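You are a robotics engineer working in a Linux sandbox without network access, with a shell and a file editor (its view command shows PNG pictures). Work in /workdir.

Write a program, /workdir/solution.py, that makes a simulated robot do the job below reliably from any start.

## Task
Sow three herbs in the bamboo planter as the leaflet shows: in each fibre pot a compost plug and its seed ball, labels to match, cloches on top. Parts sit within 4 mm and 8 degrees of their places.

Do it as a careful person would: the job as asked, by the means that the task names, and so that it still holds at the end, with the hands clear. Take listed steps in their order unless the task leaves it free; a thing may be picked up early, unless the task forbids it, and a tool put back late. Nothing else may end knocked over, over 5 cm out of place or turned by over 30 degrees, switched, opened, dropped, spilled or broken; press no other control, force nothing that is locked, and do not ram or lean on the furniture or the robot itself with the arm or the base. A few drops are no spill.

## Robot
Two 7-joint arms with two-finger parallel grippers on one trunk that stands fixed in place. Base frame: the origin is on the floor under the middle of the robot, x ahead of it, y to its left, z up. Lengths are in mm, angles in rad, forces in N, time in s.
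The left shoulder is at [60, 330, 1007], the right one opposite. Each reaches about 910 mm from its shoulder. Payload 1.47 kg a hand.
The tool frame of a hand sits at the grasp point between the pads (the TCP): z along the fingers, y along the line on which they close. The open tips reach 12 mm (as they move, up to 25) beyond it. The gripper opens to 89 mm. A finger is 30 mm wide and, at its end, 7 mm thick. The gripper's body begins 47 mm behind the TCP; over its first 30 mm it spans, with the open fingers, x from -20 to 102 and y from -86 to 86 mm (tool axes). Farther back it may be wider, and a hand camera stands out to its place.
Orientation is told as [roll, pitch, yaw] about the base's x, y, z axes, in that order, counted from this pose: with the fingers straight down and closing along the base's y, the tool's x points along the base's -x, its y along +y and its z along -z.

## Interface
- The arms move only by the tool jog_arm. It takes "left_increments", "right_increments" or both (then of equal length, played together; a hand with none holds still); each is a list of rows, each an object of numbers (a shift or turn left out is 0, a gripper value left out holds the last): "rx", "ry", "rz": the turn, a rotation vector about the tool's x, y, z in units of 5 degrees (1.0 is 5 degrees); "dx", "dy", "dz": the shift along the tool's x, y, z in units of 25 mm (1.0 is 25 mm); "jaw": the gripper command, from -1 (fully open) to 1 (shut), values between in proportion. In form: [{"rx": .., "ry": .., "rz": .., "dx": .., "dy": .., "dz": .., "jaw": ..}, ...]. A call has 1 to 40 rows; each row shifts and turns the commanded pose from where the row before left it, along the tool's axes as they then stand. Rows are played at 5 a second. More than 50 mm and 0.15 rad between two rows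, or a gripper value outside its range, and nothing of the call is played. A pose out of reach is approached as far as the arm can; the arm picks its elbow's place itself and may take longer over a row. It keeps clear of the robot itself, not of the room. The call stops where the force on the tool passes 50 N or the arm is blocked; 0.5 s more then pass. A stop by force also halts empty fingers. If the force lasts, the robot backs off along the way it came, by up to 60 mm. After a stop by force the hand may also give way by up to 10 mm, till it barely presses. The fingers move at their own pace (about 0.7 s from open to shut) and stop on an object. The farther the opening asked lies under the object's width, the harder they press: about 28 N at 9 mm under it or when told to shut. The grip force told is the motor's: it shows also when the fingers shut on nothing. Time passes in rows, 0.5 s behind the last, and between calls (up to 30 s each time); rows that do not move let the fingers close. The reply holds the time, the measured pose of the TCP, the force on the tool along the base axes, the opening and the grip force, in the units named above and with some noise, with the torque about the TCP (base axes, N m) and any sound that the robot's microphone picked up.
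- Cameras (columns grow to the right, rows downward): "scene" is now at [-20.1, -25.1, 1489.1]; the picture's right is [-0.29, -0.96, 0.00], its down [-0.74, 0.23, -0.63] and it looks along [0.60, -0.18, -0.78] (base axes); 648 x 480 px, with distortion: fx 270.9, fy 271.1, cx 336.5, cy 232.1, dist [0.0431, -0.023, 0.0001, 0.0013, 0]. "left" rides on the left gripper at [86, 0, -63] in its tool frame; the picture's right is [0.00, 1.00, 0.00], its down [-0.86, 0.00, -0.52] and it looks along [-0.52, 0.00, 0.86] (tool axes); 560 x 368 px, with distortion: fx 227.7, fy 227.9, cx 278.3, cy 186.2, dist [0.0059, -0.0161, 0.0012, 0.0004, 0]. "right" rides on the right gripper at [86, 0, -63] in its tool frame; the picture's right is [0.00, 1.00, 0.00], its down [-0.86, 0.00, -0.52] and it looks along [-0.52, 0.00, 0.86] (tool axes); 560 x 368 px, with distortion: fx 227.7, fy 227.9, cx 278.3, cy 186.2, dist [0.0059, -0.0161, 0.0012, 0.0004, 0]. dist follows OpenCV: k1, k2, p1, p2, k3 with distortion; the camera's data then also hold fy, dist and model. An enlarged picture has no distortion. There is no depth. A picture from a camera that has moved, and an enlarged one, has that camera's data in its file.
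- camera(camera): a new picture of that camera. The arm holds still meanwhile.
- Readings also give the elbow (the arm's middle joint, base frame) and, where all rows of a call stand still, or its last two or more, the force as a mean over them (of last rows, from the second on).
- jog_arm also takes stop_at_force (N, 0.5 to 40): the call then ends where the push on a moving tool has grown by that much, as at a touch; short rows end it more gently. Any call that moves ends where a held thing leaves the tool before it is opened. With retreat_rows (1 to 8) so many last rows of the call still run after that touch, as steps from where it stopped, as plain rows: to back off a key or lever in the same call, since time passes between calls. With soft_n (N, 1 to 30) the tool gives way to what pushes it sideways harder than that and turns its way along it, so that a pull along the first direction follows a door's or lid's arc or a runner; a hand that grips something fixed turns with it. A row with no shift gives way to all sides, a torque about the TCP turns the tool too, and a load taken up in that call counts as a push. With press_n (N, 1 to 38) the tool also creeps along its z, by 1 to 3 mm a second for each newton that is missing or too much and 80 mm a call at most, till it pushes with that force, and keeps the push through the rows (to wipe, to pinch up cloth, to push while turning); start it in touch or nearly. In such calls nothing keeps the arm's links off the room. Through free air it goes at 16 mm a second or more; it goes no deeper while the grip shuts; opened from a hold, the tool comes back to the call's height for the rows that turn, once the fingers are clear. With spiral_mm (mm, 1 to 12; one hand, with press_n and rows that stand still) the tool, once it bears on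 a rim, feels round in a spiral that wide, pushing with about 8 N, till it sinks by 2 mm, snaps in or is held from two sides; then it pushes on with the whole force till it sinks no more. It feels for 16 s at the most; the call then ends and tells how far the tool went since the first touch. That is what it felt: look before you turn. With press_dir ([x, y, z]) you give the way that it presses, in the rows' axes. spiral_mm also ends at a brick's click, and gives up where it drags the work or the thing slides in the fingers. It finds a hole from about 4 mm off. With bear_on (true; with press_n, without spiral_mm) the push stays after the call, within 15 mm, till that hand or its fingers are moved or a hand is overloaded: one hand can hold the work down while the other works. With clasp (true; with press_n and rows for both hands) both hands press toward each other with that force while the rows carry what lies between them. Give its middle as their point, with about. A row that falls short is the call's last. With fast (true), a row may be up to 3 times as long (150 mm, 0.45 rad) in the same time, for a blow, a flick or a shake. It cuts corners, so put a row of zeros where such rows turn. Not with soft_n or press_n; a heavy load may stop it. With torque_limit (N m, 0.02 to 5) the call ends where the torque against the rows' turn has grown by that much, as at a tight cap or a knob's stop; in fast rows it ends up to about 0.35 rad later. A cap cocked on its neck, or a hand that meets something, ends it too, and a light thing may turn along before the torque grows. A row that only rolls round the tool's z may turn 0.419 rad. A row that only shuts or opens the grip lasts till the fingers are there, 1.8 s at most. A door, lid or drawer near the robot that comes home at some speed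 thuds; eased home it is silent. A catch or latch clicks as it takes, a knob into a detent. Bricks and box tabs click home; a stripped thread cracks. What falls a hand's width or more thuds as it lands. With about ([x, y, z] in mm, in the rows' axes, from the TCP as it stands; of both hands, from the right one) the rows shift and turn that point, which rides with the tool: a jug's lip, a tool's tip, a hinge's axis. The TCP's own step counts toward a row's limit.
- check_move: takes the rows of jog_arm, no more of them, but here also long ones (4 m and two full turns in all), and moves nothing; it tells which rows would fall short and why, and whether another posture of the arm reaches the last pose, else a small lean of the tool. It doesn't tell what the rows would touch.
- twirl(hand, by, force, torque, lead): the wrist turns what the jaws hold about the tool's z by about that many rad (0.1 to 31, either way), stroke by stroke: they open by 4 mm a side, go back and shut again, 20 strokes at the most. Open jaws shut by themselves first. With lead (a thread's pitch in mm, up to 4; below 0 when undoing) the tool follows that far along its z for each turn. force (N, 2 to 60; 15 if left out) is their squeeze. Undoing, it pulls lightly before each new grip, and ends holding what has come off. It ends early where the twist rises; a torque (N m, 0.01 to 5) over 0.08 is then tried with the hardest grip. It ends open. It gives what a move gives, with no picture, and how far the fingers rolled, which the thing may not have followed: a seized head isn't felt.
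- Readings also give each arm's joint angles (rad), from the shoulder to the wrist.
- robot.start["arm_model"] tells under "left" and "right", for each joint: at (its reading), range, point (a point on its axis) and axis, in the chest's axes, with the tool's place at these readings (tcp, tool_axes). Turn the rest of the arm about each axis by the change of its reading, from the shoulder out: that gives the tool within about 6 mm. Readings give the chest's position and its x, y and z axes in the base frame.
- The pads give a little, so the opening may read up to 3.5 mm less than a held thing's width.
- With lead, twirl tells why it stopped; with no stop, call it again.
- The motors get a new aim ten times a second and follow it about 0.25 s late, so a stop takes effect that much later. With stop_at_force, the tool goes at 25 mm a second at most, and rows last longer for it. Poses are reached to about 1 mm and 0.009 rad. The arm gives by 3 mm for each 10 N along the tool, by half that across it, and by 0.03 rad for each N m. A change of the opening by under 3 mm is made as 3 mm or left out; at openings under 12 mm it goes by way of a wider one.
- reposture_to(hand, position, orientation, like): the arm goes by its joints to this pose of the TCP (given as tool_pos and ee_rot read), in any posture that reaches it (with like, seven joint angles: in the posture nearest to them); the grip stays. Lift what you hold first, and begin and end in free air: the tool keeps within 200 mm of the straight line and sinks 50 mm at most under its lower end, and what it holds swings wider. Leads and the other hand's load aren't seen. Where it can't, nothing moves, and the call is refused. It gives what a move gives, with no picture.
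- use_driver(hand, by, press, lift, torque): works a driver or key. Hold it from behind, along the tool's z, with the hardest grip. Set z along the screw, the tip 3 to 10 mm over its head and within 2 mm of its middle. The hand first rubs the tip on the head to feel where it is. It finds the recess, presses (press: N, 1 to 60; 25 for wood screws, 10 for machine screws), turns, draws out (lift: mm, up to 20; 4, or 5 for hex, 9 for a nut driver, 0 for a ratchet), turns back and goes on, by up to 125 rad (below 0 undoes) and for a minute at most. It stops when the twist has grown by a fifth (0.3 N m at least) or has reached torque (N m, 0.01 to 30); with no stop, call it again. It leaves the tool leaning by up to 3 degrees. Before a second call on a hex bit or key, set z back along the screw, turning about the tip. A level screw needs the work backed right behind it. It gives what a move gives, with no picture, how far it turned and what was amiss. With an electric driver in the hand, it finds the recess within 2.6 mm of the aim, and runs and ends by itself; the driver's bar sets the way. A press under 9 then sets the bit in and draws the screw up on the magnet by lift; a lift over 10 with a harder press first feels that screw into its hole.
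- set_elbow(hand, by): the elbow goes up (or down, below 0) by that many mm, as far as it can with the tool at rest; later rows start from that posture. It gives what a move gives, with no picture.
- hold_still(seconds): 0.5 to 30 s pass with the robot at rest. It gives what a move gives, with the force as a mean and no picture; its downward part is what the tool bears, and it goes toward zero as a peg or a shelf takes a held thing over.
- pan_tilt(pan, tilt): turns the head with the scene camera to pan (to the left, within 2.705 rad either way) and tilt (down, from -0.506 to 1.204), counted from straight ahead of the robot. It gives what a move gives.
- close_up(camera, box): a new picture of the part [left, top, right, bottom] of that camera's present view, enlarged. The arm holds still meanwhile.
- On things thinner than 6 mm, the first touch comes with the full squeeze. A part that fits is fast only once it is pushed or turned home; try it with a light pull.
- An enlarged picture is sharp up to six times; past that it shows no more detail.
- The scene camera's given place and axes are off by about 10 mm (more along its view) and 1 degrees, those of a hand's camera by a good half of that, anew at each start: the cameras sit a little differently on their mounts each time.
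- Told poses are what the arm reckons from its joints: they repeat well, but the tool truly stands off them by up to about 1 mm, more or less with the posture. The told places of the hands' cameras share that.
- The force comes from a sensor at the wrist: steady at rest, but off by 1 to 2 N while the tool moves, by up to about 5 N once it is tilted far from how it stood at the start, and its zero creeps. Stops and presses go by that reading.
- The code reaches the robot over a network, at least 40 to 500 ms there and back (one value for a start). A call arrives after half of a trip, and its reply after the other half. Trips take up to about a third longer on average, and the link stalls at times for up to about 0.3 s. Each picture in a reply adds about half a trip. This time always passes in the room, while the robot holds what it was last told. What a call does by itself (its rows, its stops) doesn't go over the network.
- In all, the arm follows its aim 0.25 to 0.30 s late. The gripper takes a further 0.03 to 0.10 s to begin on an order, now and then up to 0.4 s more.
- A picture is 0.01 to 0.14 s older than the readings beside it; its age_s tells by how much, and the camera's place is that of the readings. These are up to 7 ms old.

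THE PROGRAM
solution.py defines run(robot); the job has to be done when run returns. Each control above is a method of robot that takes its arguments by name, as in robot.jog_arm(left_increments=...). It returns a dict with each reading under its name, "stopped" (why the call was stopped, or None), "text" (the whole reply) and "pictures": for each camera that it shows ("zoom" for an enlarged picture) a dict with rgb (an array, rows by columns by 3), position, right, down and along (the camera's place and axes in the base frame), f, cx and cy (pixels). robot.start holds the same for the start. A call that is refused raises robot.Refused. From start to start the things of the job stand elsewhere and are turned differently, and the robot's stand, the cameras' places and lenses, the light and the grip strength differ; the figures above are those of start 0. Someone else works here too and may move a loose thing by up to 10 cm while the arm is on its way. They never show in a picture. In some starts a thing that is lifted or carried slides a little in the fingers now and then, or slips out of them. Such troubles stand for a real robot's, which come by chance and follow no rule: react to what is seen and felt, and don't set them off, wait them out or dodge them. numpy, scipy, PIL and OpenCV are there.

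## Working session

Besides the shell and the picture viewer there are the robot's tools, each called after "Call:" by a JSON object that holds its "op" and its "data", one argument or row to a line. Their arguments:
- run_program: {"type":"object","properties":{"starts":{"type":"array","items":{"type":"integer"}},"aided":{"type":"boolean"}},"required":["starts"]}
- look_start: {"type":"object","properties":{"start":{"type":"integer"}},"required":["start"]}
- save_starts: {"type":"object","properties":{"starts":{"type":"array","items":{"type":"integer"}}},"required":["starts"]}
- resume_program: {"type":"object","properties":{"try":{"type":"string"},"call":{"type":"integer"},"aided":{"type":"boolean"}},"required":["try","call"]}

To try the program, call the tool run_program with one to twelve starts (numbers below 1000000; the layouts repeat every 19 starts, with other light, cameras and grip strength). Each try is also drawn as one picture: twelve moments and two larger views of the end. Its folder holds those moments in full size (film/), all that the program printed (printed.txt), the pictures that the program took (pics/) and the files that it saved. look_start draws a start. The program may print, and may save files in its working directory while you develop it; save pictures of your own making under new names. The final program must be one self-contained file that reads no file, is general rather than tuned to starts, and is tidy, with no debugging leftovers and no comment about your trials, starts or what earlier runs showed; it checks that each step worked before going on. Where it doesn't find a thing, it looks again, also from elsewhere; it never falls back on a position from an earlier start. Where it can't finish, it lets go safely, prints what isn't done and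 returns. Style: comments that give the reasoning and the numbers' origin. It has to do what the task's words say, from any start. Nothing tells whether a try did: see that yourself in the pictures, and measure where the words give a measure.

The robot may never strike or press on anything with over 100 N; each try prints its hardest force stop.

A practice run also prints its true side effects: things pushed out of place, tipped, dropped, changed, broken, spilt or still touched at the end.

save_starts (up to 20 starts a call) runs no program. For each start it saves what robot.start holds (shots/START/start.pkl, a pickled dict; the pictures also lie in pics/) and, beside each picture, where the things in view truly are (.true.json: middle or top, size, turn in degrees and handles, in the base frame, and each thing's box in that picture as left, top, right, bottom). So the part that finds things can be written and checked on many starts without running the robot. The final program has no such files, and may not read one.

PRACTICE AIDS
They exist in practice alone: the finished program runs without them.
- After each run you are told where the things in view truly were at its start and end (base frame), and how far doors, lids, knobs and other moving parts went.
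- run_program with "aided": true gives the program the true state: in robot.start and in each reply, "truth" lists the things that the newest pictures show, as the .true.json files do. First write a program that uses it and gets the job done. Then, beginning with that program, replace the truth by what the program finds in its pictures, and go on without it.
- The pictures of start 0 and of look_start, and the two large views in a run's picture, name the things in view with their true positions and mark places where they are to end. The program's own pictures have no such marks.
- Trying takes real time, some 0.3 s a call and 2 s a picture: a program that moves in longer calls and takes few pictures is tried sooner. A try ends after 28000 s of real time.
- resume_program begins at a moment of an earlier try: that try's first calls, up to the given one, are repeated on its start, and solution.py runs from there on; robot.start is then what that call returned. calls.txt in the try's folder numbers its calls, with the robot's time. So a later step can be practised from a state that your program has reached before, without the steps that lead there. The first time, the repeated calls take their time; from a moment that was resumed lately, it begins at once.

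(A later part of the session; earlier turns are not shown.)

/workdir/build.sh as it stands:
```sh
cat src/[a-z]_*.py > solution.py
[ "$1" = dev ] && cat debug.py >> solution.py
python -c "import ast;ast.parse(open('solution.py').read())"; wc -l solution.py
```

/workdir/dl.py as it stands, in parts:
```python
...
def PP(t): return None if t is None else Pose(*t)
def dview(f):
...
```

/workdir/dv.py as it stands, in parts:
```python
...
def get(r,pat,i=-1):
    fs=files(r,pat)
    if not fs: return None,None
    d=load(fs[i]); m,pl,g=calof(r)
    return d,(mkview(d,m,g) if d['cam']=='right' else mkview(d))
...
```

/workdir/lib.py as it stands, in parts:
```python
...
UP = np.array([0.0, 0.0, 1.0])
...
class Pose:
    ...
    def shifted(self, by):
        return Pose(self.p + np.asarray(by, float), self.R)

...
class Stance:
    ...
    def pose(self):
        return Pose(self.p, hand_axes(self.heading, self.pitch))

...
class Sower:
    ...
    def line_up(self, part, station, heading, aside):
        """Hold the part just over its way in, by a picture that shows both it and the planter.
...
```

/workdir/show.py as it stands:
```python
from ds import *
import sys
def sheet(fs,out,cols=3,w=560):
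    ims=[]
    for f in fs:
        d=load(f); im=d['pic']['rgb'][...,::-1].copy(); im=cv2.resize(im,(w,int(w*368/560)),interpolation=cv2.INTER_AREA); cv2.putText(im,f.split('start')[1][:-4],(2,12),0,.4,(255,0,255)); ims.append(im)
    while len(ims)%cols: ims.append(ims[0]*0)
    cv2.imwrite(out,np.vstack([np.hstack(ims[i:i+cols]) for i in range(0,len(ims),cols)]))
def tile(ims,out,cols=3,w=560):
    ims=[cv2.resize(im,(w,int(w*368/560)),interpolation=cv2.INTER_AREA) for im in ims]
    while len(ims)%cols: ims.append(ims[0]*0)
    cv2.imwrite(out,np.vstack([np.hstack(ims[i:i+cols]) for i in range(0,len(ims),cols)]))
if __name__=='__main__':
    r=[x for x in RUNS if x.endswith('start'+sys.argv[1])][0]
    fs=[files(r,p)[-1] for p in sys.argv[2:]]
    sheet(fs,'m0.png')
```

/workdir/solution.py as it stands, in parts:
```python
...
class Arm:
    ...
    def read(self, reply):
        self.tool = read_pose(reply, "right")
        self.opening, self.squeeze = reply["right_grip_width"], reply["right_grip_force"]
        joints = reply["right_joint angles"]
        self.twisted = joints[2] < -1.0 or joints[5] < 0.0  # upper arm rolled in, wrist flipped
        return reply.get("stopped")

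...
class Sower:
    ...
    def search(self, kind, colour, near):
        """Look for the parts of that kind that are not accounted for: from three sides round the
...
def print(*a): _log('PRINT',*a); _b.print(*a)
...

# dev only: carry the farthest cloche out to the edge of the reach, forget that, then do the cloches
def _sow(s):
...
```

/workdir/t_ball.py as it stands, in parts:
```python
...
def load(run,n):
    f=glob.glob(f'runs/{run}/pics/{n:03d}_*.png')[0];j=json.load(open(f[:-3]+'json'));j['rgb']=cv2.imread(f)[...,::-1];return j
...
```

```bash
cd /workdir && for s in 13; do echo == $s; sed -n '/PLAN cloche 1/,$p' runs/069_start$s/log.txt | cut -c1-200 | grep -v "planter True\|jaws\|SEAT.*False" | sed 's/ err.*q \[/ q [/' | head -100; done; echo; sed -n '/STRAY True/,$p' runs/069_start6/log.txt | cut -c1-200 | grep -v "planter True\|jaws\|SEAT.*False" | sed 's/ err.*q \[/ q [/'| head -40; grep -n "STRAY\|PLAN" runs/069_start10/log.txt | tail -9
```

```text
== 13
[43 95s] PLAN cloche 1 [ 735. -483.  739.] Cloche tilt 0 take 135 5 put 135 5 [ 684. -219.  865.] True
[45 101s]   move [ 735.8 -483.6  902.2] 135 5.0 top 914 {'pace': 40.0} q [-0.4  0.9  0.4  1.  -0.4  1.2  0.7] F [-0.2, 0.0, 0.2] 43.5 0.1 
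[46 103s]   move [ 735.8 -483.6  862.2] 135 5.0 top 862 {'pace': 10.0, 'touch': 8.0} q [-0.4  0.9  0.4  1.1 -0.4  1.1  0.7] F [-0.1, 0.2, 0.1] 43.5 0.0 
[47 103s]   fit 15 cloche m 0.97 seen 0.95 d [-1.69  0.65 -0.06] tilt 0.0 | est-true [ 0.13  0.04 -1.05] tilt 0
[48 103s]   fit 16 cloche m 0.97 seen 0.95 d [-0.03 -0.07 -0.06] tilt 0.0 | est-true [ 0.06  0.01 -1.11] tilt 0
[49 106s]   move [ 735.  -481.9  831.1] 135 5.0 top 831 {'pace': 6.0, 'touch': 4.0} q [-0.4  0.9  0.4  1.2 -0.4  1.1  0.8] F [0.0, 0.1, 0.1] 43.5 0.1 
[51 109s]   move [ 734.9 -482.4  865.3] 135 5.0 top 865 {'pace': 12.0} q [-0.4  0.9  0.4  1.1 -0.4  1.1  0.8] F [-0.3, 0.3, -0.2] 17.6 20.2 
[52 113s]   move [ 684.3 -219.3  944.4] 135 5.0 top 954 {'pace': 30.0} q [-0.1  0.6  0.5  1.4 -0.4  1.2  1.2] F [-0.1, 0.1, 0.0] 17.6 19.0 
[53 116s]   move [ 684.3 -219.3  904.4] 135 5.0 top 904 {'pace': 10.0, 'touch': 8.0} q [-0.2  0.6  0.5  1.4 -0.4  1.1  1.2] F [-0.1, 0.3, -0.3] 17.6 18.7 
[54 116s]   fit 17 cloche m 0.40 seen 0.54 d [ 1.48 -0.04 -0.33] tilt 1.0 | est-true [1.24 0.43 8.27] tilt 0
[54 116s]   fit 17 cloche m 0.49 seen 0.56 d [ 0.9  -0.41 -2.02] tilt 3.2 | est-true [ 2.63 -1.46  6.53] tilt 0
[54 116s] PRINT Station 2: the cloche is not in the fingers as it should be.
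[55 120s]   move [ 734.9 -482.4  905.3] 135 5.0 top 954 {'pace': 30.0} q [-0.4  0.8  0.4  1.1 -0.4  1.2  0.7] F [-0.1, 0.1, -0.2] 17.6 18.8 
[56 122s]    reply ['stopped in row 4 (right hand): the held thing left the tool; the commanded pose is now the measured one'] [734.9, -482.6, 868.1] [0.0, 0.2, -0.1] 9.6
[60 127s]   move [ 734.9 -482.5  889. ] 135 5.0 top 889 {'pace': 15.0} q [-0.4  0.8  0.4  1.1 -0.4  1.2  0.7] F [-0.3, 0.1, -0.3] 39.7 0.0 
[61 132s]   move [ 640.7 -259.   949. ] 44 0 top 949 {'pace': 40.0} q [-0.1  0.4  0.2  1.6 -0.1  1.2  2.6] F [-0.3, 0.2, 0.2] 39.7 0.0 
[63 138s]   move [ 733.5 -446.6  949.1] 167 20.0 top 949 {'pace': 40.0} q [-0.6  0.6  0.5  1.5 -0.4  0.8  0.3] F [-0.7, 0.3, -0.2] 39.7 0.0 
[64 139s]   move [ 733.5 -446.6  940.9] 167 20.0 top 941 {'pace': 10.0, 'touch': 8.0} q [-0.6  0.6  0.5  1.5 -0.4  0.8  0.3] F [-0.3, 0.5, -0.1] 39.7 0.0 
[67 143s]   move [ 718.1 -514.9  940.9] 167 20.0 top 941 {'pace': 40.0} q [-0.7  0.6  0.5  1.5 -0.4  0.8  0.2] F [-0.6, 0.4, -0.3] 89.0 0.1 
[68 143s] STRAY True cloche Cloche [ 728.41 -489.1   739.02] 0 None | est-true [ 1.41  0.9  -0.98] tilt 0
[68 143s] PLAN cloche 1 [ 728. -489.  739.] Cloche tilt 0 take 135 5 put 135 5 [ 684. -220.  865.] True
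[70 150s]   move [ 686.9 -532.5  902.2] 135 5.0 top 941 {'pace': 40.0} q [-0.6  0.7  0.4  1.3 -0.3  1.1  0.6] F [-0.3, 0.1, 0.2] 44.2 0.0 
[71 152s]   move [ 686.9 -532.5  862.2] 135 5.0 top 862 {'pace': 10.0, 'touch': 8.0} q [-0.5  0.7  0.3  1.4 -0.3  1.   0.7] F [-0.3, 0.1, 0.1] 44.2 0.1 
[73 155s]   move [ 729.4 -490.   862.2] 135 5.0 top 862 {'pace': 40.0} q [-0.4  0.8  0.3  1.2 -0.3  1.1  0.7] F [-0.6, 0.0, 0.3] 44.2 0.1 
[74 155s]   fit 22 cloche m 0.97 seen 0.93 d [-0.69 -0.58 -0.01] tilt 0.6 | est-true [ 0.67  0.61 -0.99] tilt 0
[75 157s]   move [ 728.7 -490.6  831.2] 135 5.0 top 831 {'pace': 6.0, 'touch': 4.0} q [-0.4  0.9  0.4  1.2 -0.4  1.1  0.7] F [-0.5, 0.1, 0.1] 44.2 0.1 
[77 160s]   move [ 728.5 -491.3  865.3] 135 4.9 top 865 {'pace': 12.0} q [-0.4  0.8  0.4  1.2 -0.3  1.1  0.7] F [-0.3, 0.1, -0.1] 17.6 18.8 
[78 165s]   move [ 684.3 -220.6  944.3] 135 4.9 top 954 {'pace': 30.0} q [-0.1  0.6  0.4  1.3 -0.3  1.2  1.2] F [-0.5, 0.0, 0.0] 17.6 18.8 
[79 167s]   move [ 684.3 -220.6  904.3] 135 4.9 top 904 {'pace': 10.0, 'touch': 8.0} q [-0.1  0.6  0.5  1.4 -0.4  1.1  1.2] F [-0.6, 0.0, -0.3] 17.6 18.8 
[80 167s]   fit 23 cloche m 0.97 seen 0.53 d [-0.79 -1.07  0.18] tilt 0.7 | est-true [ 0.46 -0.09 -1.01] tilt 0
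[80 167s]   fit 23 cloche m 0.97 seen 0.53 d [-0.79 -1.07  0.18] tilt 0.7 | est-true [ 0.46 -0.09 -1.01] tilt 0
[81 169s]   move [ 684.7 -219.2  904.3] 135 4.9 top 904 {'pace': 10.0, 'touch': 8.0} q [-0.1  0.6  0.5  1.4 -0.4  1.1  1.2] F [-0.6, 0.2, -0.5] 17.6 19.1 
[82 172s]   move [ 684.7 -219.2  865.3] 135 4.9 top 865 {'pace': 4.0, 'touch': 3.0} q [-0.1  0.7  0.4  1.5 -0.4  1.   1.2] F [-0.5, 0.5, 0.0] 17.6 18.7 
[84 174s]   move [ 684.7 -218.9  910.3] 135 4.8 top 910 {'pace': 15.0} q [-0.1  0.6  0.4  1.4 -0.4  1.1  1.2] F [-0.4, 0.1, -0.2] 39.7 0.0 
[85 174s]   SEAT 24 cloche 1 True [-0.29  0.74] 0.4
[85 174s] INSPECT cloche 1 0.8 [-0.29  0.74] 0.4
[85 174s] PLAN cloche 2 [ 909. -479.  739.] Cloche tilt 0 take 165 45 put 135 45 [ 738. -276.  867.] True
[87 180s]   move [ 900.8 -477.3  904.3] 165 45.0 top 910 {'pace': 40.0} q [-0.3  1.1  0.3  0.9 -0.7  0.4  0.5] F [-0.2, 0.6, -0.5] 43.5 0.1 
[88 182s]   move [ 900.8 -477.3  864.3] 165 45.0 top 864 {'pace': 10.0, 'touch': 8.0} q [-0.3  1.2  0.3  0.9 -0.7  0.4  0.5] F [-0.2, 0.7, -0.4] 43.5 0.1 
[89 182s]   fit 25 cloche m 0.07 seen 0.77 d [-4.33 -2.36 -0.  ] tilt 0.0 | est-true [-47.11  10.1   -1.  ] tilt 0
[89 182s] PRINT Station 3: the cloche is not where it was.
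[90 184s]   move [ 901.3 -477.   889. ] 165 45.4 top 889 {'pace': 15.0} q [-0.3  1.1  0.3  0.9 -0.7  0.4  0.5] F [-0.1, 0.8, -0.7] 43.5 0.0 
[91 190s]   move [ 640.5 -259.2  949. ] 44 0 top 949 {'pace': 40.0} q [-0.   0.4  0.2  1.6 -0.1  1.2  2.5] F [-0.3, 0.0, 0.0] 43.5 0.0 
[93 196s]   move [ 853.6 -433.4  950.1] 170 35.0 top 950 {'pace': 40.0} q [-0.4  0.9  0.5  1.1 -0.6  0.6  0.3] F [0.0, 0.7, -0.5] 43.5 0.0 
[94 198s]   move [ 853.6 -433.4  932.5] 170 35.0 top 933 {'pace': 10.0, 'touch': 8.0} q [-0.4  0.9  0.5  1.1 -0.6  0.6  0.4] F [-0.2, 0.4, -0.4] 43.5 0.0 
[97 202s]   move [ 841.5 -502.3  932.6] 170 35.0 top 933 {'pace': 40.0} q [-0.5  0.9  0.5  1.1 -0.5  0.6  0.2] F [-0.2, 0.4, -0.4] 89.0 0.0 
[98 202s] STRAY True cloche Cloche [ 951.59 -486.89  739.02] 0 None | est-true [ 0.59  1.11 -0.98] tilt 0
[98 202s] PLAN cloche 2 [ 952. -487.  739.] Cloche tilt 0 take 180 65 put 150 65 [ 730. -274.  863.] True
[100 208s]   move [ 934.8 -426.9  900.2] 180 65.0 top 932 {'pace': 40.0} q [-0.3  1.3  0.4  0.8 -0.7 -0.1  0.2] F [0.2, 0.7, -0.8] 44.2 0.0 
[101 211s]   move [ 934.8 -426.9  860.2] 180 65.0 top 860 {'pace': 10.0, 'touch': 8.0} q [-0.3  1.4  0.4  0.7 -0.6 -0.1  0.2] F [0.1, 0.8, -0.6] 44.2 0.1 
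[103 214s]   move [ 934.8 -486.9  860.2] 180 65.0 top 860 {'pace': 40.0} q [-0.4  1.5  0.7  0.6 -0.6  0.  -0.2] F [0.3, 1.0, -0.8] 44.2 0.0 
[104 214s]   fit 30 cloche m 1.00 seen 0.58 d [-0.51 -0.64  0.1 ] tilt 0.2 | est-true [-0.37  0.99 -0.88] tilt 0
[105 216s]   move [ 933.7 -487.   829.3] 180 65.0 top 829 {'pace': 6.0, 'touch': 4.0} q [-0.4  1.7  0.8  0.4 -0.6  0.1 -0.3] F [0.1, 0.6, -0.8] 44.2 0.1 
[107 219s]   move [ 933.7 -488.   864. ] 180 64.6 top 864 {'pace': 12.0} q [-0.4  1.5  0.8  0.6 -0.8  0.1 -0.1] F [0.1, 1.0, -0.9] 17.6 18.1 
[108 223s]   move [ 729.5 -274.2  922.9] 150 64.6 top 923 {'pace': 30.0} q [ 1.3  1.1 -1.2  2.   0.2 -0.1  1. ] F [0.2, 0.9, -1.4] 17.6 18.6 
[109 224s]   move [ 729.5 -274.2  902.9] 150 64.6 top 903 {'pace': 10.0, 'touch': 8.0} q [ 1.2  1.1 -1.2  2.   0.2 -0.1  1. ] F [0.2, 1.0, -1.5] 17.6 17.8 
[110 224s]   fit 31 cloche m 0.70 seen 0.21 d [ 0.19 -0.84 -0.59] tilt 1.3 | est-true [-0.29  2.51  1.92] tilt 2
[110 224s]   fit 31 cloche m 0.70 seen 0.21 d [ 0.18 -0.79 -0.56] tilt 1.3 | est-true [-0.26  2.55  1.95] tilt 2
[110 224s]   planter False [ 691.02 -211.36  773.02] -46.12
[111 224s]   planter False [ 691.02 -211.36  773.02] -46.12
[111 224s] PRINT Station 3: the planter is not where it was.
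[112 228s]    reply ['stopped in row 8 (right hand): the held thing left the tool; the commanded pose is now the measured one'] [836.7, -385.9, 921.9] [0.0, 0.6, -1.0] 9.9
[116 233s]   move [ 720.2 -377.3 1069. ] 166 64.5 top 1069 {} q [ 1.   0.4 -1.2  2.1 -0.2 -0.3  0.6] F [0.1, 1.0, -1.0] 40.0 0.1 
[118 241s]   move [ 640.6 -259.9  989. ] 44 0 top 1100 {'pace': 40.0} q [-0.4  0.5  0.7  1.4 -0.3  1.3  2.7] F [-0.6, 0.0, 0.0] 40.0 0.0 
[119 244s]   move [ 640.6 -259.9  949. ] 44 0 top 949 {'pace': 10.0, 'touch': 8.0} q [-0.4  0.5  0.7  1.5 -0.3  1.2  2.7] F [-0.3, 0.1, 0.1] 40.0 0.2 
[121 250s]   move [ 830.  -350.1  949.4] 176 20.0 top 949 {'pace': 40.0} q [-0.4  1.1  0.9  0.8 -0.8  1.2  0.3] F [-0.4, 0.5, -0.1] 40.0 0.0 
[122 251s]   move [ 830.  -350.1  940.9] 176 20.0 top 941 {'pace': 10.0, 'touch': 8.0} q [-0.4  1.1  0.9  0.8 -0.8  1.1  0.3] F [-0.5, 0.3, -0.2] 40.0 0.1 
[125 255s]   move [ 825.  -419.9  940.9] 176 20.0 top 941 {'pace': 40.0} q [-0.5  1.1  0.9  0.8 -0.8  1.1  0.2] F [-0.1, 0.4, -0.3] 89.0 0.1 
[126 255s] STRAY True cloche Cloche [ 818.54 -362.46  739.02] 0 None | est-true [ 0.54  0.54 -0.98] tilt 0
[126 255s] PLAN cloche 2 [ 819. -362.  739.] Cloche tilt 0 take 150 20 put 135 20 [ 746. -284.  868.] True
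[128 262s]   move [ 791.  -415.8  904.6] 150 20.0 top 941 {'pace': 40.0} q [-0.5  0.9  0.8  1.2 -0.9  1.   0.8] F [-0.3, 0.5, -0.6] 44.5 0.0 
[129 264s]   move [ 791.  -415.8  864.6] 150 20.0 top 865 {'pace': 10.0, 'touch': 8.0} q [-0.5  1.   0.7  1.2 -0.9  1.   0.9] F [-0.5, 0.7, -0.4] 44.5 0.1 
[131 267s]   move [ 821.  -363.9  864.8] 150 20.0 top 865 {'pace': 40.0} q [-0.3  1.1  0.7  1.  -0.9  1.1  0.9] F [-0.5, 0.3, -0.5] 44.5 0.0 
[132 267s]   fit 37 cloche m 0.96 seen 0.79 d [-0.04 -0.33  0.3 ] tilt 0.2 | est-true [ 0.25  0.17 -0.68] tilt 0
[133 269s]   move [ 820.7 -364.3  833.9] 150 20.0 top 834 {'pace': 6.0, 'touch': 4.0} q [-0.3  1.1  0.7  1.  -1.   1.   0.9] F [-0.4, 0.6, -0.8] 44.5 0.1 
[135 272s]   move [ 820.8 -365.2  868.2] 150 20.0 top 868 {'pace': 12.0} q [-0.3  1.1  0.7  1.  -0.9  1.1  0.9] F [-0.5, 0.3, -1.1] 17.9 17.9 
[136 275s]   move [ 746.  -285.4  906.9] 135 20.0 top 907 {'pace': 30.0} q [-0.3  0.8  0.7  1.3 -0.9  1.1  1.4] F [-0.3, 0.4, -0.9] 17.9 18.3 
[137 275s]   fit 38 cloche m 0.94 seen 0.49 d [-0.37 -1.16 -0.21] tilt 0.4 | est-true [ 0.38  0.36 -1.28] tilt 0
[137 275s]   fit 38 cloche m 0.94 seen 0.49 d [-0.37 -1.16 -0.22] tilt 0.4 | est-true [ 0.38  0.36 -1.29] tilt 0
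[138 276s]   move [ 746.7 -284.1  906.9] 135 20.0 top 907 {'pace': 10.0, 'touch': 8.0} q [-0.3  0.8  0.7  1.3 -0.9  1.1  1.4] F [-0.4, 0.4, -1.2] 17.9 18.2 
[139 279s]   move [ 746.7 -284.1  867.9] 135 20.0 top 868 {'pace': 4.0, 'touch': 3.0} q [-0.3  0.8  0.7  1.4 -0.9  1.1  1.4] F [-0.3, 0.3, -0.9] 17.9 17.9 
[141 282s]   move [ 747.1 -284.9  912.4] 135 19.8 top 912 {'pace': 15.0} q [-0.3  0.8  0.8  1.3 -0.9  1.1  1.4] F [-0.3, 0.4, -0.9] 40.0 0.0 
[142 282s]   SEAT 39 cloche 2 True [0.31 0.39] 0.2
[142 282s] INSPECT cloche 2 0.5 [0.31 0.39] 0.2
[143 286s]   move [ 593.2 -152.6  963. ] 134 20 top 963 {'pace': 40.0} q [-0.4  0.3  0.9  1.8 -0.7  1.1  1.6] F [-0.3, 0.1, -0.7] 40.0 0.0 
[144 287s]   move [ 593.2 -152.6  963. ] 134 20 top 963 {'pace': 10.0, 'touch': 8.0} q [-0.4  0.4  0.9  1.8 -0.7  1.1  1.6] F [-0.2, 0.4, -0.7] 40.0 0.1 
[144 287s] END cpu 23.935165031

[79 170s] STRAY True cloche Cloche [ 948.75 -497.21  739.47] 0 None | est-true [ 0.75  0.79 -0.53] tilt 0
[79 170s] PLAN cloche 2 [ 949. -497.  739.] Cloche tilt 0 take 180 65 put 165 65 [ 694. -285.  864.] True
[81 177s]   move [ 932.  -437.2  900.6] 180 65.0 top 933 {'pace': 40.0} q [-0.4  1.3  0.5  0.8 -0.9 -0.   0.4] F [0.5, 1.7, 1.8] 43.5 0.1 
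[82 180s]   move [ 932.  -437.2  860.6] 180 65.0 top 861 {'pace': 10.0, 'touch': 8.0} q [-0.4  1.4  0.5  0.7 -0.9 -0.1  0.3] F [0.1, 1.6, 1.8] 43.5 0.1 
[84 182s]   move [ 932.  -497.2  860.6] 180 65.0 top 861 {'pace': 40.0} q [-0.5  1.6  0.8  0.6 -0.8  0.1 -0.1] F [0.5, 1.6, 1.7] 43.5 0.0 
[85 182s]   fit 25 cloche m 0.98 seen 0.56 d [-0.29 -1.34  1.3 ] tilt 0.2 | est-true [-0.39 -0.17  0.77] tilt 0
[86 184s]   move [ 930.7 -498.2  861.9] 180 65.0 top 862 {'pace': 10.0, 'touch': 8.0} q [-0.5  1.5  0.8  0.6 -0.8  0.1 -0.1] F [0.3, 1.7, 1.6] 43.5 0.0 
[87 184s]   fit 26 cloche m 1.00 seen 0.56 d [-0.02  0.25  0.16] tilt 0.3 | est-true [-0.28  0.07  0.93] tilt 0
[88 187s]   move [ 930.8 -497.9  831.1] 180 65.0 top 831 {'pace': 6.0, 'touch': 4.0} q [-0.4  1.7  0.9  0.5 -0.7  0.1 -0.3] F [0.2, 1.8, 1.5] 43.5 0.1 
[90 190s]   move [ 931.6 -496.6  865.7] 180 64.9 top 866 {'pace': 12.0} q [-0.5  1.5  0.8  0.6 -0.8  0.1 -0.1] F [0.3, 1.6, 1.5] 17.7 20.9 
[91 194s]   move [ 695.5 -283.2  923.2] 165 64.9 top 923 {'pace': 30.0} q [ 1.1  0.8 -1.1  2.3  0.1 -0.5  0.7] F [0.4, 1.4, 1.4] 17.7 21.1 
[92 196s]   move [ 695.5 -283.2  903.2] 165 64.9 top 903 {'pace': 10.0, 'touch': 8.0} q [ 1.1  0.9 -1.1  2.3  0.1 -0.5  0.8] F [0.5, 1.4, 1.4] 17.7 20.5 
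[93 196s]   fit 27 cloche m 0.70 seen 0.24 d [0.47 1.69 0.21] tilt 0.4 | est-true [-0.69  1.03 -0.6 ] tilt 0
[93 196s]   fit 27 cloche m 0.69 seen 0.24 d [0.49 1.66 0.22] tilt 0.4 | est-true [-0.69  1.   -0.59] tilt 0
[94 198s]   move [ 694.3 -285.   903.2] 165 64.9 top 903 {'pace': 10.0, 'touch': 8.0} q [ 1.1  0.9 -1.1  2.3  0.1 -0.6  0.8] F [0.4, 1.4, 1.7] 17.7 20.6 
[95 201s]   move [ 694.3 -285.   864.2] 165 64.9 top 864 {'pace': 4.0, 'touch': 3.0} q [ 1.1  1.  -1.   2.2  0.2 -0.6  0.8] F [0.6, 1.2, 2.4] 17.7 20.9 
[97 204s]   move [ 694.4 -284.1  909.6] 165 64.8 top 910 {'pace': 15.0} q [ 1.1  0.8 -1.1  2.3  0.1 -0.5  0.7] F [0.5, 1.6, 1.5] 39.7 0.1 
[98 204s]   SEAT 28 cloche 2 True [ 0.4  -0.06] 0.0
[98 204s] INSPECT cloche 2 0.41 [ 0.4  -0.06] 0.0
[99 207s]   move [ 598.5 -291.6 1069.5] 165 64.9 top 1069 {} q [ 2.1  0.5 -1.9  2.5  0.2 -0.2  0.4] F [0.3, 1.3, 1.9] 39.7 0.0 
[101 217s]   move [ 532.3 -198.3 1003.5] 147 20 top 1100 {'pace': 40.0} q [-0.5 -0.2  0.8  2.1 -0.2  0.9  1. ] F [0.2, 0.7, 0.3] 39.7 0.0 
[102 219s]   move [ 532.3 -198.3  963.5] 147 20 top 963 {'pace': 10.0, 'touch': 8.0} q [-0.5 -0.1  0.9  2.2 -0.3  0.8  1.1] F [0.4, 0.5, 0.6] 39.7 0.1 
[102 219s] END cpu 17.187090739
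26:[31 77s] PLAN cloche 0 [ 847. -340.  739.] Cloche tilt 0 take 165 25 put 135 25 [ 605. -167.  868.] True
43:[44 105s] STRAY True cloche Cloche [ 951.59 -488.12  738.57] 0 None | est-true [ 0.59 -0.12 -1.43] tilt 0
44:[44 105s] PLAN cloche 0 [ 758. -524.  739.] Cloche tilt 0 take 165 10 put 135 10 [ 607. -171.  866.] True
65:[60 140s] PLAN cloche 1 [ 873. -471.  739.] Cloche tilt 0 take 150 35 put 135 35 [ 659. -231.  868.] True
81:[73 168s] STRAY False
89:[78 178s] STRAY True cloche Cloche [ 792.   -396.6   738.57] 0 None | est-true [ 1.    0.4  -1.43] tilt 0
90:[78 178s] PLAN cloche 1 [ 792. -397.  739.] Cloche tilt 0 take 150 15 put 135 15 [ 663. -237.  867.] True
112:[96 208s] PLAN cloche 2 [ 952. -488.  739.] Cloche tilt 0 none
```

```bash
cd /workdir && python - <<'E'
import glob,re,numpy as np,collections
n=0;C=collections.Counter()
for f in sorted(glob.glob('runs/*/printed.txt')):
    d=f[:-12]
    src=open(d+'/solution.py').read()
    if 'dev only' in src or int(d[5:8])<20: continue
    calls=open(d+'/calls.txt').read().count('\n')
    if calls<200: continue
    n+=1
    for l in open(f):
        m=re.search(r'the (?:red |blue |yellow )?(.*?) (is not where|slipped|is not in the fingers)',l)
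        if m: C[m.groups()]+=1
    try: L=open(d+'/log.txt').read().split('\n')
    except: continue
    for i,l in enumerate(L):
        if 'is not where it was' in l and 'planter' not in l: print(d,re.sub(r'.*fit \d+ ','',L[i-1])[:110])
print(n,C)
E
ls runs/*/*line_up.pkl | wc -l; ls runs/069_start13/*.pkl | sed -n 15,19p
```

```text
runs/030_start17 fibre pot m 0.00 seen 1.00 d [ 7.83 -0.23 -0.01] tilt 0.0 
runs/037_start24 fibre pot m 0.10 seen 1.00 d [ 9.32 -4.88 -0.03] tilt 0.0 
runs/037_start28 fibre pot m 0.05 seen 1.00 d [ 4.38  3.54 -0.02] tilt 0.0 
runs/037_start37 compost plug m 0.00 seen 1.00 d [0. 0. 0.] tilt 0.0 
runs/039_start50 compost plug m 0.00 seen 1.00 d [0. 0. 0.] tilt 0.0 
runs/040_start52 compost plug m 0.00 seen 1.00 d [-4.61 -4.69  0.01] tilt 0.0 
runs/040_start54 fibre pot m 0.00 seen 1.00 d [ 1.04 -1.12 -0.  ] tilt 0.0 
runs/040_start62 cloche m 0.00 seen 0.90 d [0. 0. 0.] tilt 0.0 
runs/043_start64 fibre pot m 0.13 seen 1.00 d [ 4.67  0.99 -0.01] tilt 0.0 
runs/043_start68 fibre pot m 0.00 seen 1.00 d [-1.34 -3.2   0.  ] tilt 0.0 
87 Counter({('fibre pot', 'is not where'): 10, ('label', 'slipped'): 7, ('compost plug', 'is not where'): 7, ('compost plug', 'slipped'): 6, ('cloche', 'slipped'): 5, ('cloche', 'is not where'): 4, ('fibre pot', 'slipped'): 1})
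1809
runs/069_start13/015_Cloche_take.pkl
runs/069_start13/016_Cloche_take.pkl
runs/069_start13/017_Cloche1_line_up.pkl
runs/069_start13/018_.pkl
runs/069_start13/019_search.pkl
```

```bash
cd /workdir && cp src_v8/*.py src/ && sh build.sh && md5sum solution.py && cat src/[a-z]_*.py > lib.py && cat > t_slid.py <<'E'
from dl import *
from lib import *
import time
def fits(f,slides):
    d,v=dview(f); held=[p for p in d['P'] if p.held]
    if not held or d['pic'].get('f',0)<300: return None
    part=held[0]; tool=PP(d['pose']); expected=part.pose
    across=tool.R[:,1]; ahead,zero=np.cross(across,UP),np.zeros(3)
    sink=0.3 if isinstance(part,Label) else 2.0
    moves=[np.r_[3.0*ahead,zero],np.r_[3.0*across,zero],np.r_[sink*UP,zero]]
    if not isinstance(part,Ball): moves.append(np.r_[zero,3.0*across])
    if isinstance(part,(Label,Plug)): moves.append(np.r_[zero,(3.0 if isinstance(part,Plug) else 0.5)*ahead])
    T=[t for t in d['truth'] or [] if part.name in t['name']]
    tr=min(T,key=lambda t:np.linalg.norm(part.middle-t['centre']))['centre'] if T else None
    out=[]
    for s in slides:
        fit=max((part.fit([v],expected.shifted(-s*UP),moves,r,part.pinch) for r in(3.,10.)),key=lambda f:f.match)
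        out.append((s,round(fit.match,2),(fit.pose.p-expected.p).round(1).tolist(),None if tr is None else (fit.pose([0,0,part.height/2])-tr).round(1).tolist()))
    return str(part),None if tr is None else (part.middle-tr).round(1).tolist(),out
if __name__=='__main__':
    print(fits('runs/069_start13/017_Cloche1_line_up.pkl',(0,4,8)))
    # the truly slid ones among all aided pictures
    for f in sorted(glob.glob('runs/0[2-6]*/*line_up.pkl')):
        d=load(f)
        if not d['truth'] or not d['grip']: continue
        h=[p for p in d['parts'] if p[5]]
        if not h or h[0][0]=='FlatLabel': continue
        import lib
        q=getattr(lib,h[0][0])(); q.pose=PP(d['pose'])@PP(d['grip'])
        T=[t for t in d['truth'] if q.name in t['name']]
        if not T: continue
        e=min((q.middle-t['centre'] for t in T),key=np.linalg.norm)
        if 3.5<np.linalg.norm(e)<30: print(f[5:],fits(f,(0,4,8)),flush=True)
E
timeout 560 python t_slid.py 2>&1 | cut -c1-330 | tail -40
```

```text
1855 solution.py
dcfa9adba027446b0522dd9e0f050f98  solution.py
023_start15/026_Plug1_line_up.pkl ('compost plug', [-1.7, 2.0, -2.8], [(0, 0.98, [0.7, -0.3, 0.7], [-1.0, 1.7, -2.1]), (4, 0.98, [0.3, 0.1, 0.2], [-1.4, 2.1, -2.6]), (8, 0.55, [-1.4, 1.7, -4.0], [-3.5, 4.1, -6.8])])
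023_start15/033_Ball2_line_up.pkl ('blue seed ball', [-0.2, 3.1, -2.4], [(0, 1.0, [-0.2, 0.1, -0.1], [-0.4, 3.1, -2.5]), (4, 1.0, [-2.2, 1.7, -2.8], [-2.3, 4.8, -5.3]), (8, 0.81, [-3.9, 3.5, -5.6], [-4.1, 6.5, -8.0])])
023_start15/036_Ball1_line_up.pkl ('yellow seed ball', [-0.9, 2.7, -2.4], [(0, 1.0, [0.3, 0.2, 0.2], [-0.6, 2.9, -2.2]), (4, 0.87, [-1.6, 2.0, -2.8], [-2.5, 4.7, -5.2]), (8, 0.65, [-3.1, 4.0, -6.0], [-4.0, 6.7, -8.4])])
023_start15/039_Ball0_line_up.pkl ('red seed ball', [-1.5, 1.8, -3.5], [(0, 1.0, [-0.3, 0.8, 0.2], [-1.8, 2.6, -3.3]), (4, 1.0, [-2.2, 2.3, -2.3], [-3.6, 4.1, -5.8]), (8, 0.7, [-4.2, 4.2, -5.5], [-5.7, 5.9, -9.0])])
023_start15/049_Label1_line_up.pkl ('yellow label', [-1.2, 2.3, -2.4], [(0, 1.0, [-0.4, 0.4, 0.0], [-1.4, 2.5, -2.4]), (4, 1.0, [-1.9, 2.3, -4.0], [-2.3, 3.8, -6.4]), (8, 1.0, [-3.3, 4.2, -7.9], [-3.1, 5.0, -10.3])])
023_start4/023_Plug2_line_up.pkl ('compost plug', [-2.9, -0.9, -2.3], [(0, 0.97, [2.4, 2.7, 0.6], [-1.5, 0.7, -1.8]), (4, 0.97, [2.0, 2.9, 0.0], [-1.8, 1.0, -2.4]), (8, 0.65, [0.4, 3.8, -2.8], [-3.5, 2.1, -5.1])])
029_start5/021_Pot1_line_up.pkl ('fibre pot', [3.3, 0.6, -10.5], [(0, 0.5, [-0.5, -0.1, 0.4], [2.1, 0.3, -10.2]), (4, 0.47, [3.5, 1.4, -3.2], [3.8, 1.2, -13.9]), (8, 0.38, [3.8, -3.4, -8.1], [6.4, -3.0, -18.7])])
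029_start5/022_Pot1_line_up.pkl ('fibre pot', [2.8, 0.9, -10.0], [(0, 0.53, [-0.0, 0.6, 0.4], [1.8, 1.2, -9.7]), (4, 0.43, [1.9, 0.5, -3.3], [2.3, 0.7, -13.4]), (8, 0.42, [2.1, 0.1, -6.9], [1.8, 0.2, -17.1])])
029_start5/023_Pot1_line_up.pkl ('fibre pot', [2.2, 1.3, -10.5], [(0, 0.63, [1.3, -0.3, 0.5], [2.2, 0.7, -10.1]), (4, 0.5, [0.2, -1.2, -3.3], [0.8, -0.3, -13.9]), (8, 0.42, [1.7, -1.2, -7.0], [1.1, -0.6, -17.6])])
029_start5/024_Pot1_line_up.pkl ('fibre pot', [3.1, 0.9, -10.4], [(0, 0.55, [1.7, 0.6, 0.5], [3.3, 1.0, -9.9]), (4, 0.53, [1.0, 0.0, -3.1], [2.1, 0.4, -13.6]), (8, 0.47, [2.1, -0.1, -6.8], [2.1, -0.1, -17.4])])
029_start5/025_Pot1_line_up.pkl ('fibre pot', [2.6, 0.5, -10.4], [(0, 0.57, [-1.7, -0.9, 0.3], [1.3, -0.3, -10.1]), (4, 0.48, [4.1, 1.3, -3.5], [4.0, 1.1, -14.0]), (8, 0.46, [3.1, 0.7, -7.0], [2.6, 0.4, -17.6])])
029_start5/026_Pot1_line_up.pkl ('fibre pot', [2.5, 0.1, -9.3], [(0, 0.57, [-0.5, -0.9, 0.1], [1.9, -0.8, -9.2]), (4, 0.54, [-1.4, -1.1, -3.5], [0.5, -1.2, -12.8]), (8, 0.41, [4.0, 0.8, -6.8], [3.1, 0.0, -16.3])])
029_start5/027_Pot1_line_up.pkl ('fibre pot', [0.4, 0.6, -9.3], [(0, 0.54, [-3.0, -1.5, 0.4], [-1.5, -0.6, -9.0]), (4, 0.54, [0.9, -0.1, -3.5], [-0.0, 0.1, -12.8]), (8, 0.47, [0.8, -0.4, -7.1], [-0.7, -0.4, -16.5])])
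029_start5/028_Pot1_line_up.pkl ('fibre pot', [-2.7, -1.1, -9.3], [(0, 0.58, [-2.1, -0.4, 0.2], [-3.9, -1.3, -9.1]), (4, 0.54, [0.1, 0.1, -3.8], [-3.3, -1.2, -13.0]), (8, 0.5, [-4.2, -1.0, -7.0], [-6.3, -2.0, -16.3])])
035_start14/036_Ball2_line_up.pkl ('blue seed ball', [-0.7, 0.0, -4.0], [(0, 1.0, [-0.7, 0.7, 0.1], [-1.4, 0.8, -3.9]), (4, 1.0, [-2.4, 1.6, -1.7], [-3.1, 1.7, -5.6]), (8, 0.54, [-5.3, 3.1, -5.2], [-6.1, 3.1, -9.2])])
035_start14/039_Ball1_line_up.pkl ('yellow seed ball', [-1.1, 1.1, -3.5], [(0, 1.0, [-0.0, -0.1, 0.5], [-1.1, 1.0, -3.0]), (4, 0.88, [-2.5, 1.2, -2.3], [-3.5, 2.3, -5.8]), (8, 0.54, [-5.2, 2.4, -5.5], [-6.3, 3.5, -9.0])])
035_start4/027_Plug2_line_up.pkl ('compost plug', [-2.7, 0.4, -2.3], [(0, 0.98, [-0.1, -0.7, 1.0], [-1.3, 1.2, -1.4]), (4, 0.98, [-0.4, -0.1, 0.3], [-1.7, 1.7, -2.1]), (8, 0.47, [-2.5, 1.8, -8.2], [-3.9, 2.4, -10.6])])
035_start4/048_Ball0_line_up.pkl ('red seed ball', [-0.7, 0.3, -4.6], [(0, 1.0, [-1.6, 1.0, 1.2], [-2.3, 1.3, -3.4]), (4, 0.83, [-3.4, 3.0, -2.1], [-4.1, 3.2, -6.6]), (8, 0.55, [-5.3, 4.3, -5.5], [-6.1, 4.5, -10.0])])
035_start9/038_Ball0_line_up.pkl ('red seed ball', [-1.0, 0.7, -3.6], [(0, 1.0, [-0.6, 0.7, 0.8], [-1.7, 1.4, -2.8]), (4, 0.69, [-1.7, 3.1, -2.4], [-2.7, 3.7, -6.0]), (8, 0.57, [-2.8, 5.4, -5.6], [-3.9, 6.1, -9.1])])
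038_start4/030_Plug0_line_up.pkl ('compost plug', [-2.7, -0.5, -3.0], [(0, 0.99, [1.9, 2.1, 0.8], [-1.8, 0.8, -2.2]), (4, 0.99, [1.4, 2.5, 0.3], [-2.2, 1.2, -2.8]), (8, 0.96, [0.3, 3.0, -1.0], [-3.2, 1.9, -4.0])])
038_start4/036_Ball2_line_up.pkl ('blue seed ball', [-0.6, 1.5, -3.2], [(0, 1.0, [-0.3, -0.5, -0.3], [-0.9, 1.1, -3.5]), (4, 1.0, [-1.7, 1.1, -2.6], [-2.3, 2.6, -5.8]), (8, 0.62, [-3.8, 2.8, -6.2], [-4.4, 4.4, -9.4])])
038_start4/043_Ball0_line_up.pkl ('red seed ball', [-1.4, 1.1, -3.0], [(0, 1.0, [-0.1, -0.1, -0.0], [-1.5, 1.0, -3.1]), (4, 0.94, [-1.9, 1.5, -2.5], [-3.2, 2.7, -5.6]), (8, 0.59, [-3.7, 3.1, -6.1], [-5.1, 4.3, -9.2])])
038_start9/012_Pot2_line_up.pkl ('fibre pot', [-3.7, -1.1, -2.5], [(0, 0.52, [1.2, 2.7, 1.0], [-2.5, 1.7, -1.5]), (4, 0.35, [1.0, 3.7, -2.8], [-3.1, 3.1, -5.3]), (8, 0.29, [0.7, 4.6, -6.5], [-3.5, 4.3, -8.9])])
041_start62/140_Cloche1_line_up.pkl ('cloche', [-1.4, -0.2, -3.2], [(0, 0.98, [0.0, 0.2, 0.9], [-1.1, -0.6, -2.4]), (4, 0.93, [-0.1, 0.4, -0.7], [-1.5, 0.1, -3.9]), (8, 0.56, [-0.4, 1.0, -5.1], [-2.5, 1.9, -8.4])])
042_start14/037_Ball2_line_up.pkl ('blue seed ball', [-1.7, 0.3, -5.6], [(0, 1.0, [-1.1, 0.7, 1.5], [-2.7, 1.0, -4.1]), (4, 0.52, [-4.0, 2.1, -1.8], [-5.6, 2.4, -7.4]), (8, 0.55, [-6.4, 3.3, -4.6], [-8.1, 3.6, -10.2])])
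042_start14/038_Ball2_line_up.pkl ('blue seed ball', [-3.2, 1.2, -2.8], [(0, 1.0, [0.8, -0.5, -0.3], [-2.4, 0.7, -3.2]), (4, 1.0, [-1.3, 0.8, -2.5], [-4.5, 1.9, -5.3]), (8, 0.5, [-4.2, 2.1, -5.8], [-7.4, 3.2, -8.6])])
042_start4/036_Ball2_line_up.pkl ('blue seed ball', [-1.6, 0.9, -3.2], [(0, 1.0, [0.2, -0.1, 0.1], [-1.4, 0.8, -3.1]), (4, 1.0, [-1.3, 1.8, -2.8], [-2.9, 2.7, -5.9]), (8, 0.7, [-3.2, 3.6, -6.2], [-4.9, 4.5, -9.3])])
042_start4/039_Ball1_line_up.pkl ('yellow seed ball', [-1.6, 0.8, -3.3], [(0, 1.0, [0.2, -0.1, 0.3], [-1.4, 0.7, -3.0]), (4, 0.69, [-1.6, 1.5, -3.0], [-3.2, 2.3, -6.3]), (8, 0.64, [-3.6, 2.7, -6.4], [-5.2, 3.5, -9.7])])
042_start9/012_Pot2_line_up.pkl ('fibre pot', [-3.6, -0.8, -3.8], [(0, 0.49, [1.6, 2.1, 1.0], [-1.9, 1.3, -2.8]), (4, 0.32, [0.9, 3.2, -3.0], [-2.9, 2.9, -6.8]), (8, 0.28, [0.8, 3.9, -6.5], [-3.3, 3.9, -10.3])])
042_start9/045_Ball0_line_up.pkl None
059_start14/022_Pot1_line_up.pkl ('fibre pot', [1.7, 3.3, -5.9], [(0, 0.31, [-4.2, -1.4, 1.2], [-2.3, 1.9, -4.6]), (4, 0.28, [-2.2, -3.7, -3.7], [-1.2, -0.1, -9.6]), (8, 0.24, [-2.7, -3.7, -7.3], [-1.8, 0.1, -13.2])])
065_start11/033_Ball2_line_up.pkl None
065_start11/040_Ball0_line_up.pkl ('red seed ball', [-1.8, 0.7, -2.9], [(0, 1.0, [-0.4, 0.1, 0.1], [-2.3, 0.8, -2.8]), (4, 1.0, [-2.0, 2.1, -2.2], [-3.8, 2.8, -5.1]), (8, 0.63, [-4.3, 3.6, -5.6], [-6.1, 4.3, -8.5])])
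065_start18/035_Ball2_line_up.pkl ('blue seed ball', [-1.5, 1.3, -4.0], [(0, 1.0, [-0.4, -0.1, 0.1], [-2.0, 1.2, -3.9]), (4, 1.0, [-2.5, 1.0, -2.6], [-4.1, 2.3, -6.6]), (8, 0.65, [-4.9, 2.3, -5.9], [-6.4, 3.6, -9.9])])
065_start18/038_Ball1_line_up.pkl ('yellow seed ball', [-1.2, 1.4, -3.3], [(0, 1.0, [0.1, -0.3, 0.1], [-1.1, 1.1, -3.2]), (4, 0.9, [-2.1, 1.0, -2.9], [-3.3, 2.4, -6.2]), (8, 0.65, [-4.5, 2.3, -6.0], [-5.7, 3.7, -9.3])])
065_start4/038_Ball1_line_up.pkl ('yellow seed ball', [-1.9, 1.5, -2.8], [(0, 0.97, [0.3, 0.2, 0.3], [-1.7, 1.7, -2.5]), (4, 0.65, [-1.7, 1.7, -3.1], [-3.6, 3.2, -5.9]), (8, 0.66, [-3.5, 3.1, -6.2], [-5.4, 4.6, -9.0])])
065_start4/041_Ball0_line_up.pkl ('red seed ball', [-0.3, 0.8, -3.6], [(0, 1.0, [-0.5, -0.1, 0.2], [-0.8, 0.7, -3.3]), (4, 0.97, [-2.4, 1.9, -2.4], [-2.7, 2.7, -5.9]), (8, 0.68, [-3.8, 4.1, -5.6], [-4.1, 4.9, -9.2])])
065_start9/041_Ball0_line_up.pkl ('red seed ball', [0.4, 0.9, -4.2], [(0, 1.0, [-1.3, 1.5, 1.4], [-0.9, 2.4, -2.8]), (4, 0.66, [-2.5, 4.0, -2.0], [-2.0, 4.9, -6.2]), (8, 0.57, [-3.5, 6.3, -5.1], [-3.1, 7.2, -9.2])])
067_start15/038_Ball1_line_up.pkl ('yellow seed ball', [-0.3, 2.1, -2.8], [(0, 0.93, [-0.3, 0.8, 0.4], [-0.5, 2.9, -2.5]), (4, 0.84, [-1.9, 2.7, -2.5], [-2.2, 4.7, -5.3]), (8, 0.68, [-3.7, 4.3, -5.7], [-4.0, 6.3, -8.5])])
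069_start13/017_Cloche1_line_up.pkl ('cloche', [0.3, 0.6, 8.7], [(0, 0.49, [0.8, -0.5, -2.0], [2.7, -1.5, 6.7]), (4, 0.74, [0.2, 0.0, -7.3], [1.2, -0.1, 1.4]), (8, 0.92, [-0.1, 0.1, -9.7], [0.5, 0.4, -1.0])])
```

```bash
cd /workdir && python dl.py 042_start9 11 12 13 14; grep -n "fit 1[0-4] \|PLAN fibre\|PRINT" runs/042_start9/log.txt | head -14 | cut -c1-200; echo; grep -h "fit .* fibre pot" runs/06[0-7]_start*/log.txt | awk '{for(i=1;i<=NF;i++) if($i=="m") print $(i+1)}' | sort -n | awk '{a[NR]=$1} END{print NR; for(i=1;i<=25;i++) printf "%s ", a[i]; print "median",a[int(NR/2)]}'
```

```text
9:[18 31s] PLAN fibre pot 2 [ 497. -103.  738.] Pot tilt 0 take 120 0 put 120 0 [ 689. -302.  804.] True
13:[22 54s]   fit 11 fibre pot m 0.90 seen 1.00 d [-0.25  0.09 -0.11] tilt 0.0 | est-true [-0.95  0.33 -1.19] tilt 0
20:[29 67s]   fit 12 fibre pot m 0.44 seen 0.55 d [-0.93  2.03  0.64] tilt 0.2 | est-true [-2.37  1.12 -2.98] tilt 5
21:[29 67s]   fit 12 fibre pot m 0.49 seen 0.56 d [-0.9   2.42  0.9 ] tilt 0.2 | est-true [-1.98  1.23 -2.72] tilt 5
22:[29 67s] PRINT Station 3: the fibre pot is not in the fingers as it should be.
39:[42 96s] PLAN fibre pot 2 [ 503. -101.  738.] Pot tilt 0 take 120 0 put 120 0 [ 689. -302.  804.] True
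64:[62 134s] PLAN fibre pot 1 [606.  23. 738.] Pot tilt 0 take 120 0 put 120 0 [ 654. -221.  804.] True
86:[79 162s] PLAN fibre pot 0 [ 384. -144.  738.] Pot tilt 0 take 120 0 put 120 0 [ 619. -141.  804.] True
246:[203 371s] PRINT Station 1: the red label slipped out of the fingers.
258:[212 388s] PRINT The hand finds no red label that it can get at.
271:[225 420s] PRINT Station 2: the yellow label slipped out of the fingers.
283:[234 437s] PRINT The hand finds no yellow label that it can get at.
296:[247 466s] PRINT Station 3: the blue label slipped out of the fingers.
375:[302 665s] PRINT The hand finds no blue label that it can get at.

385
0.00 0.00 0.00 0.05 0.05 0.06 0.06 0.58 0.61 0.63 0.66 0.67 0.68 0.68 0.69 0.69 0.69 0.70 0.70 0.70 0.71 0.71 0.72 0.72 0.72 median 0.85
```

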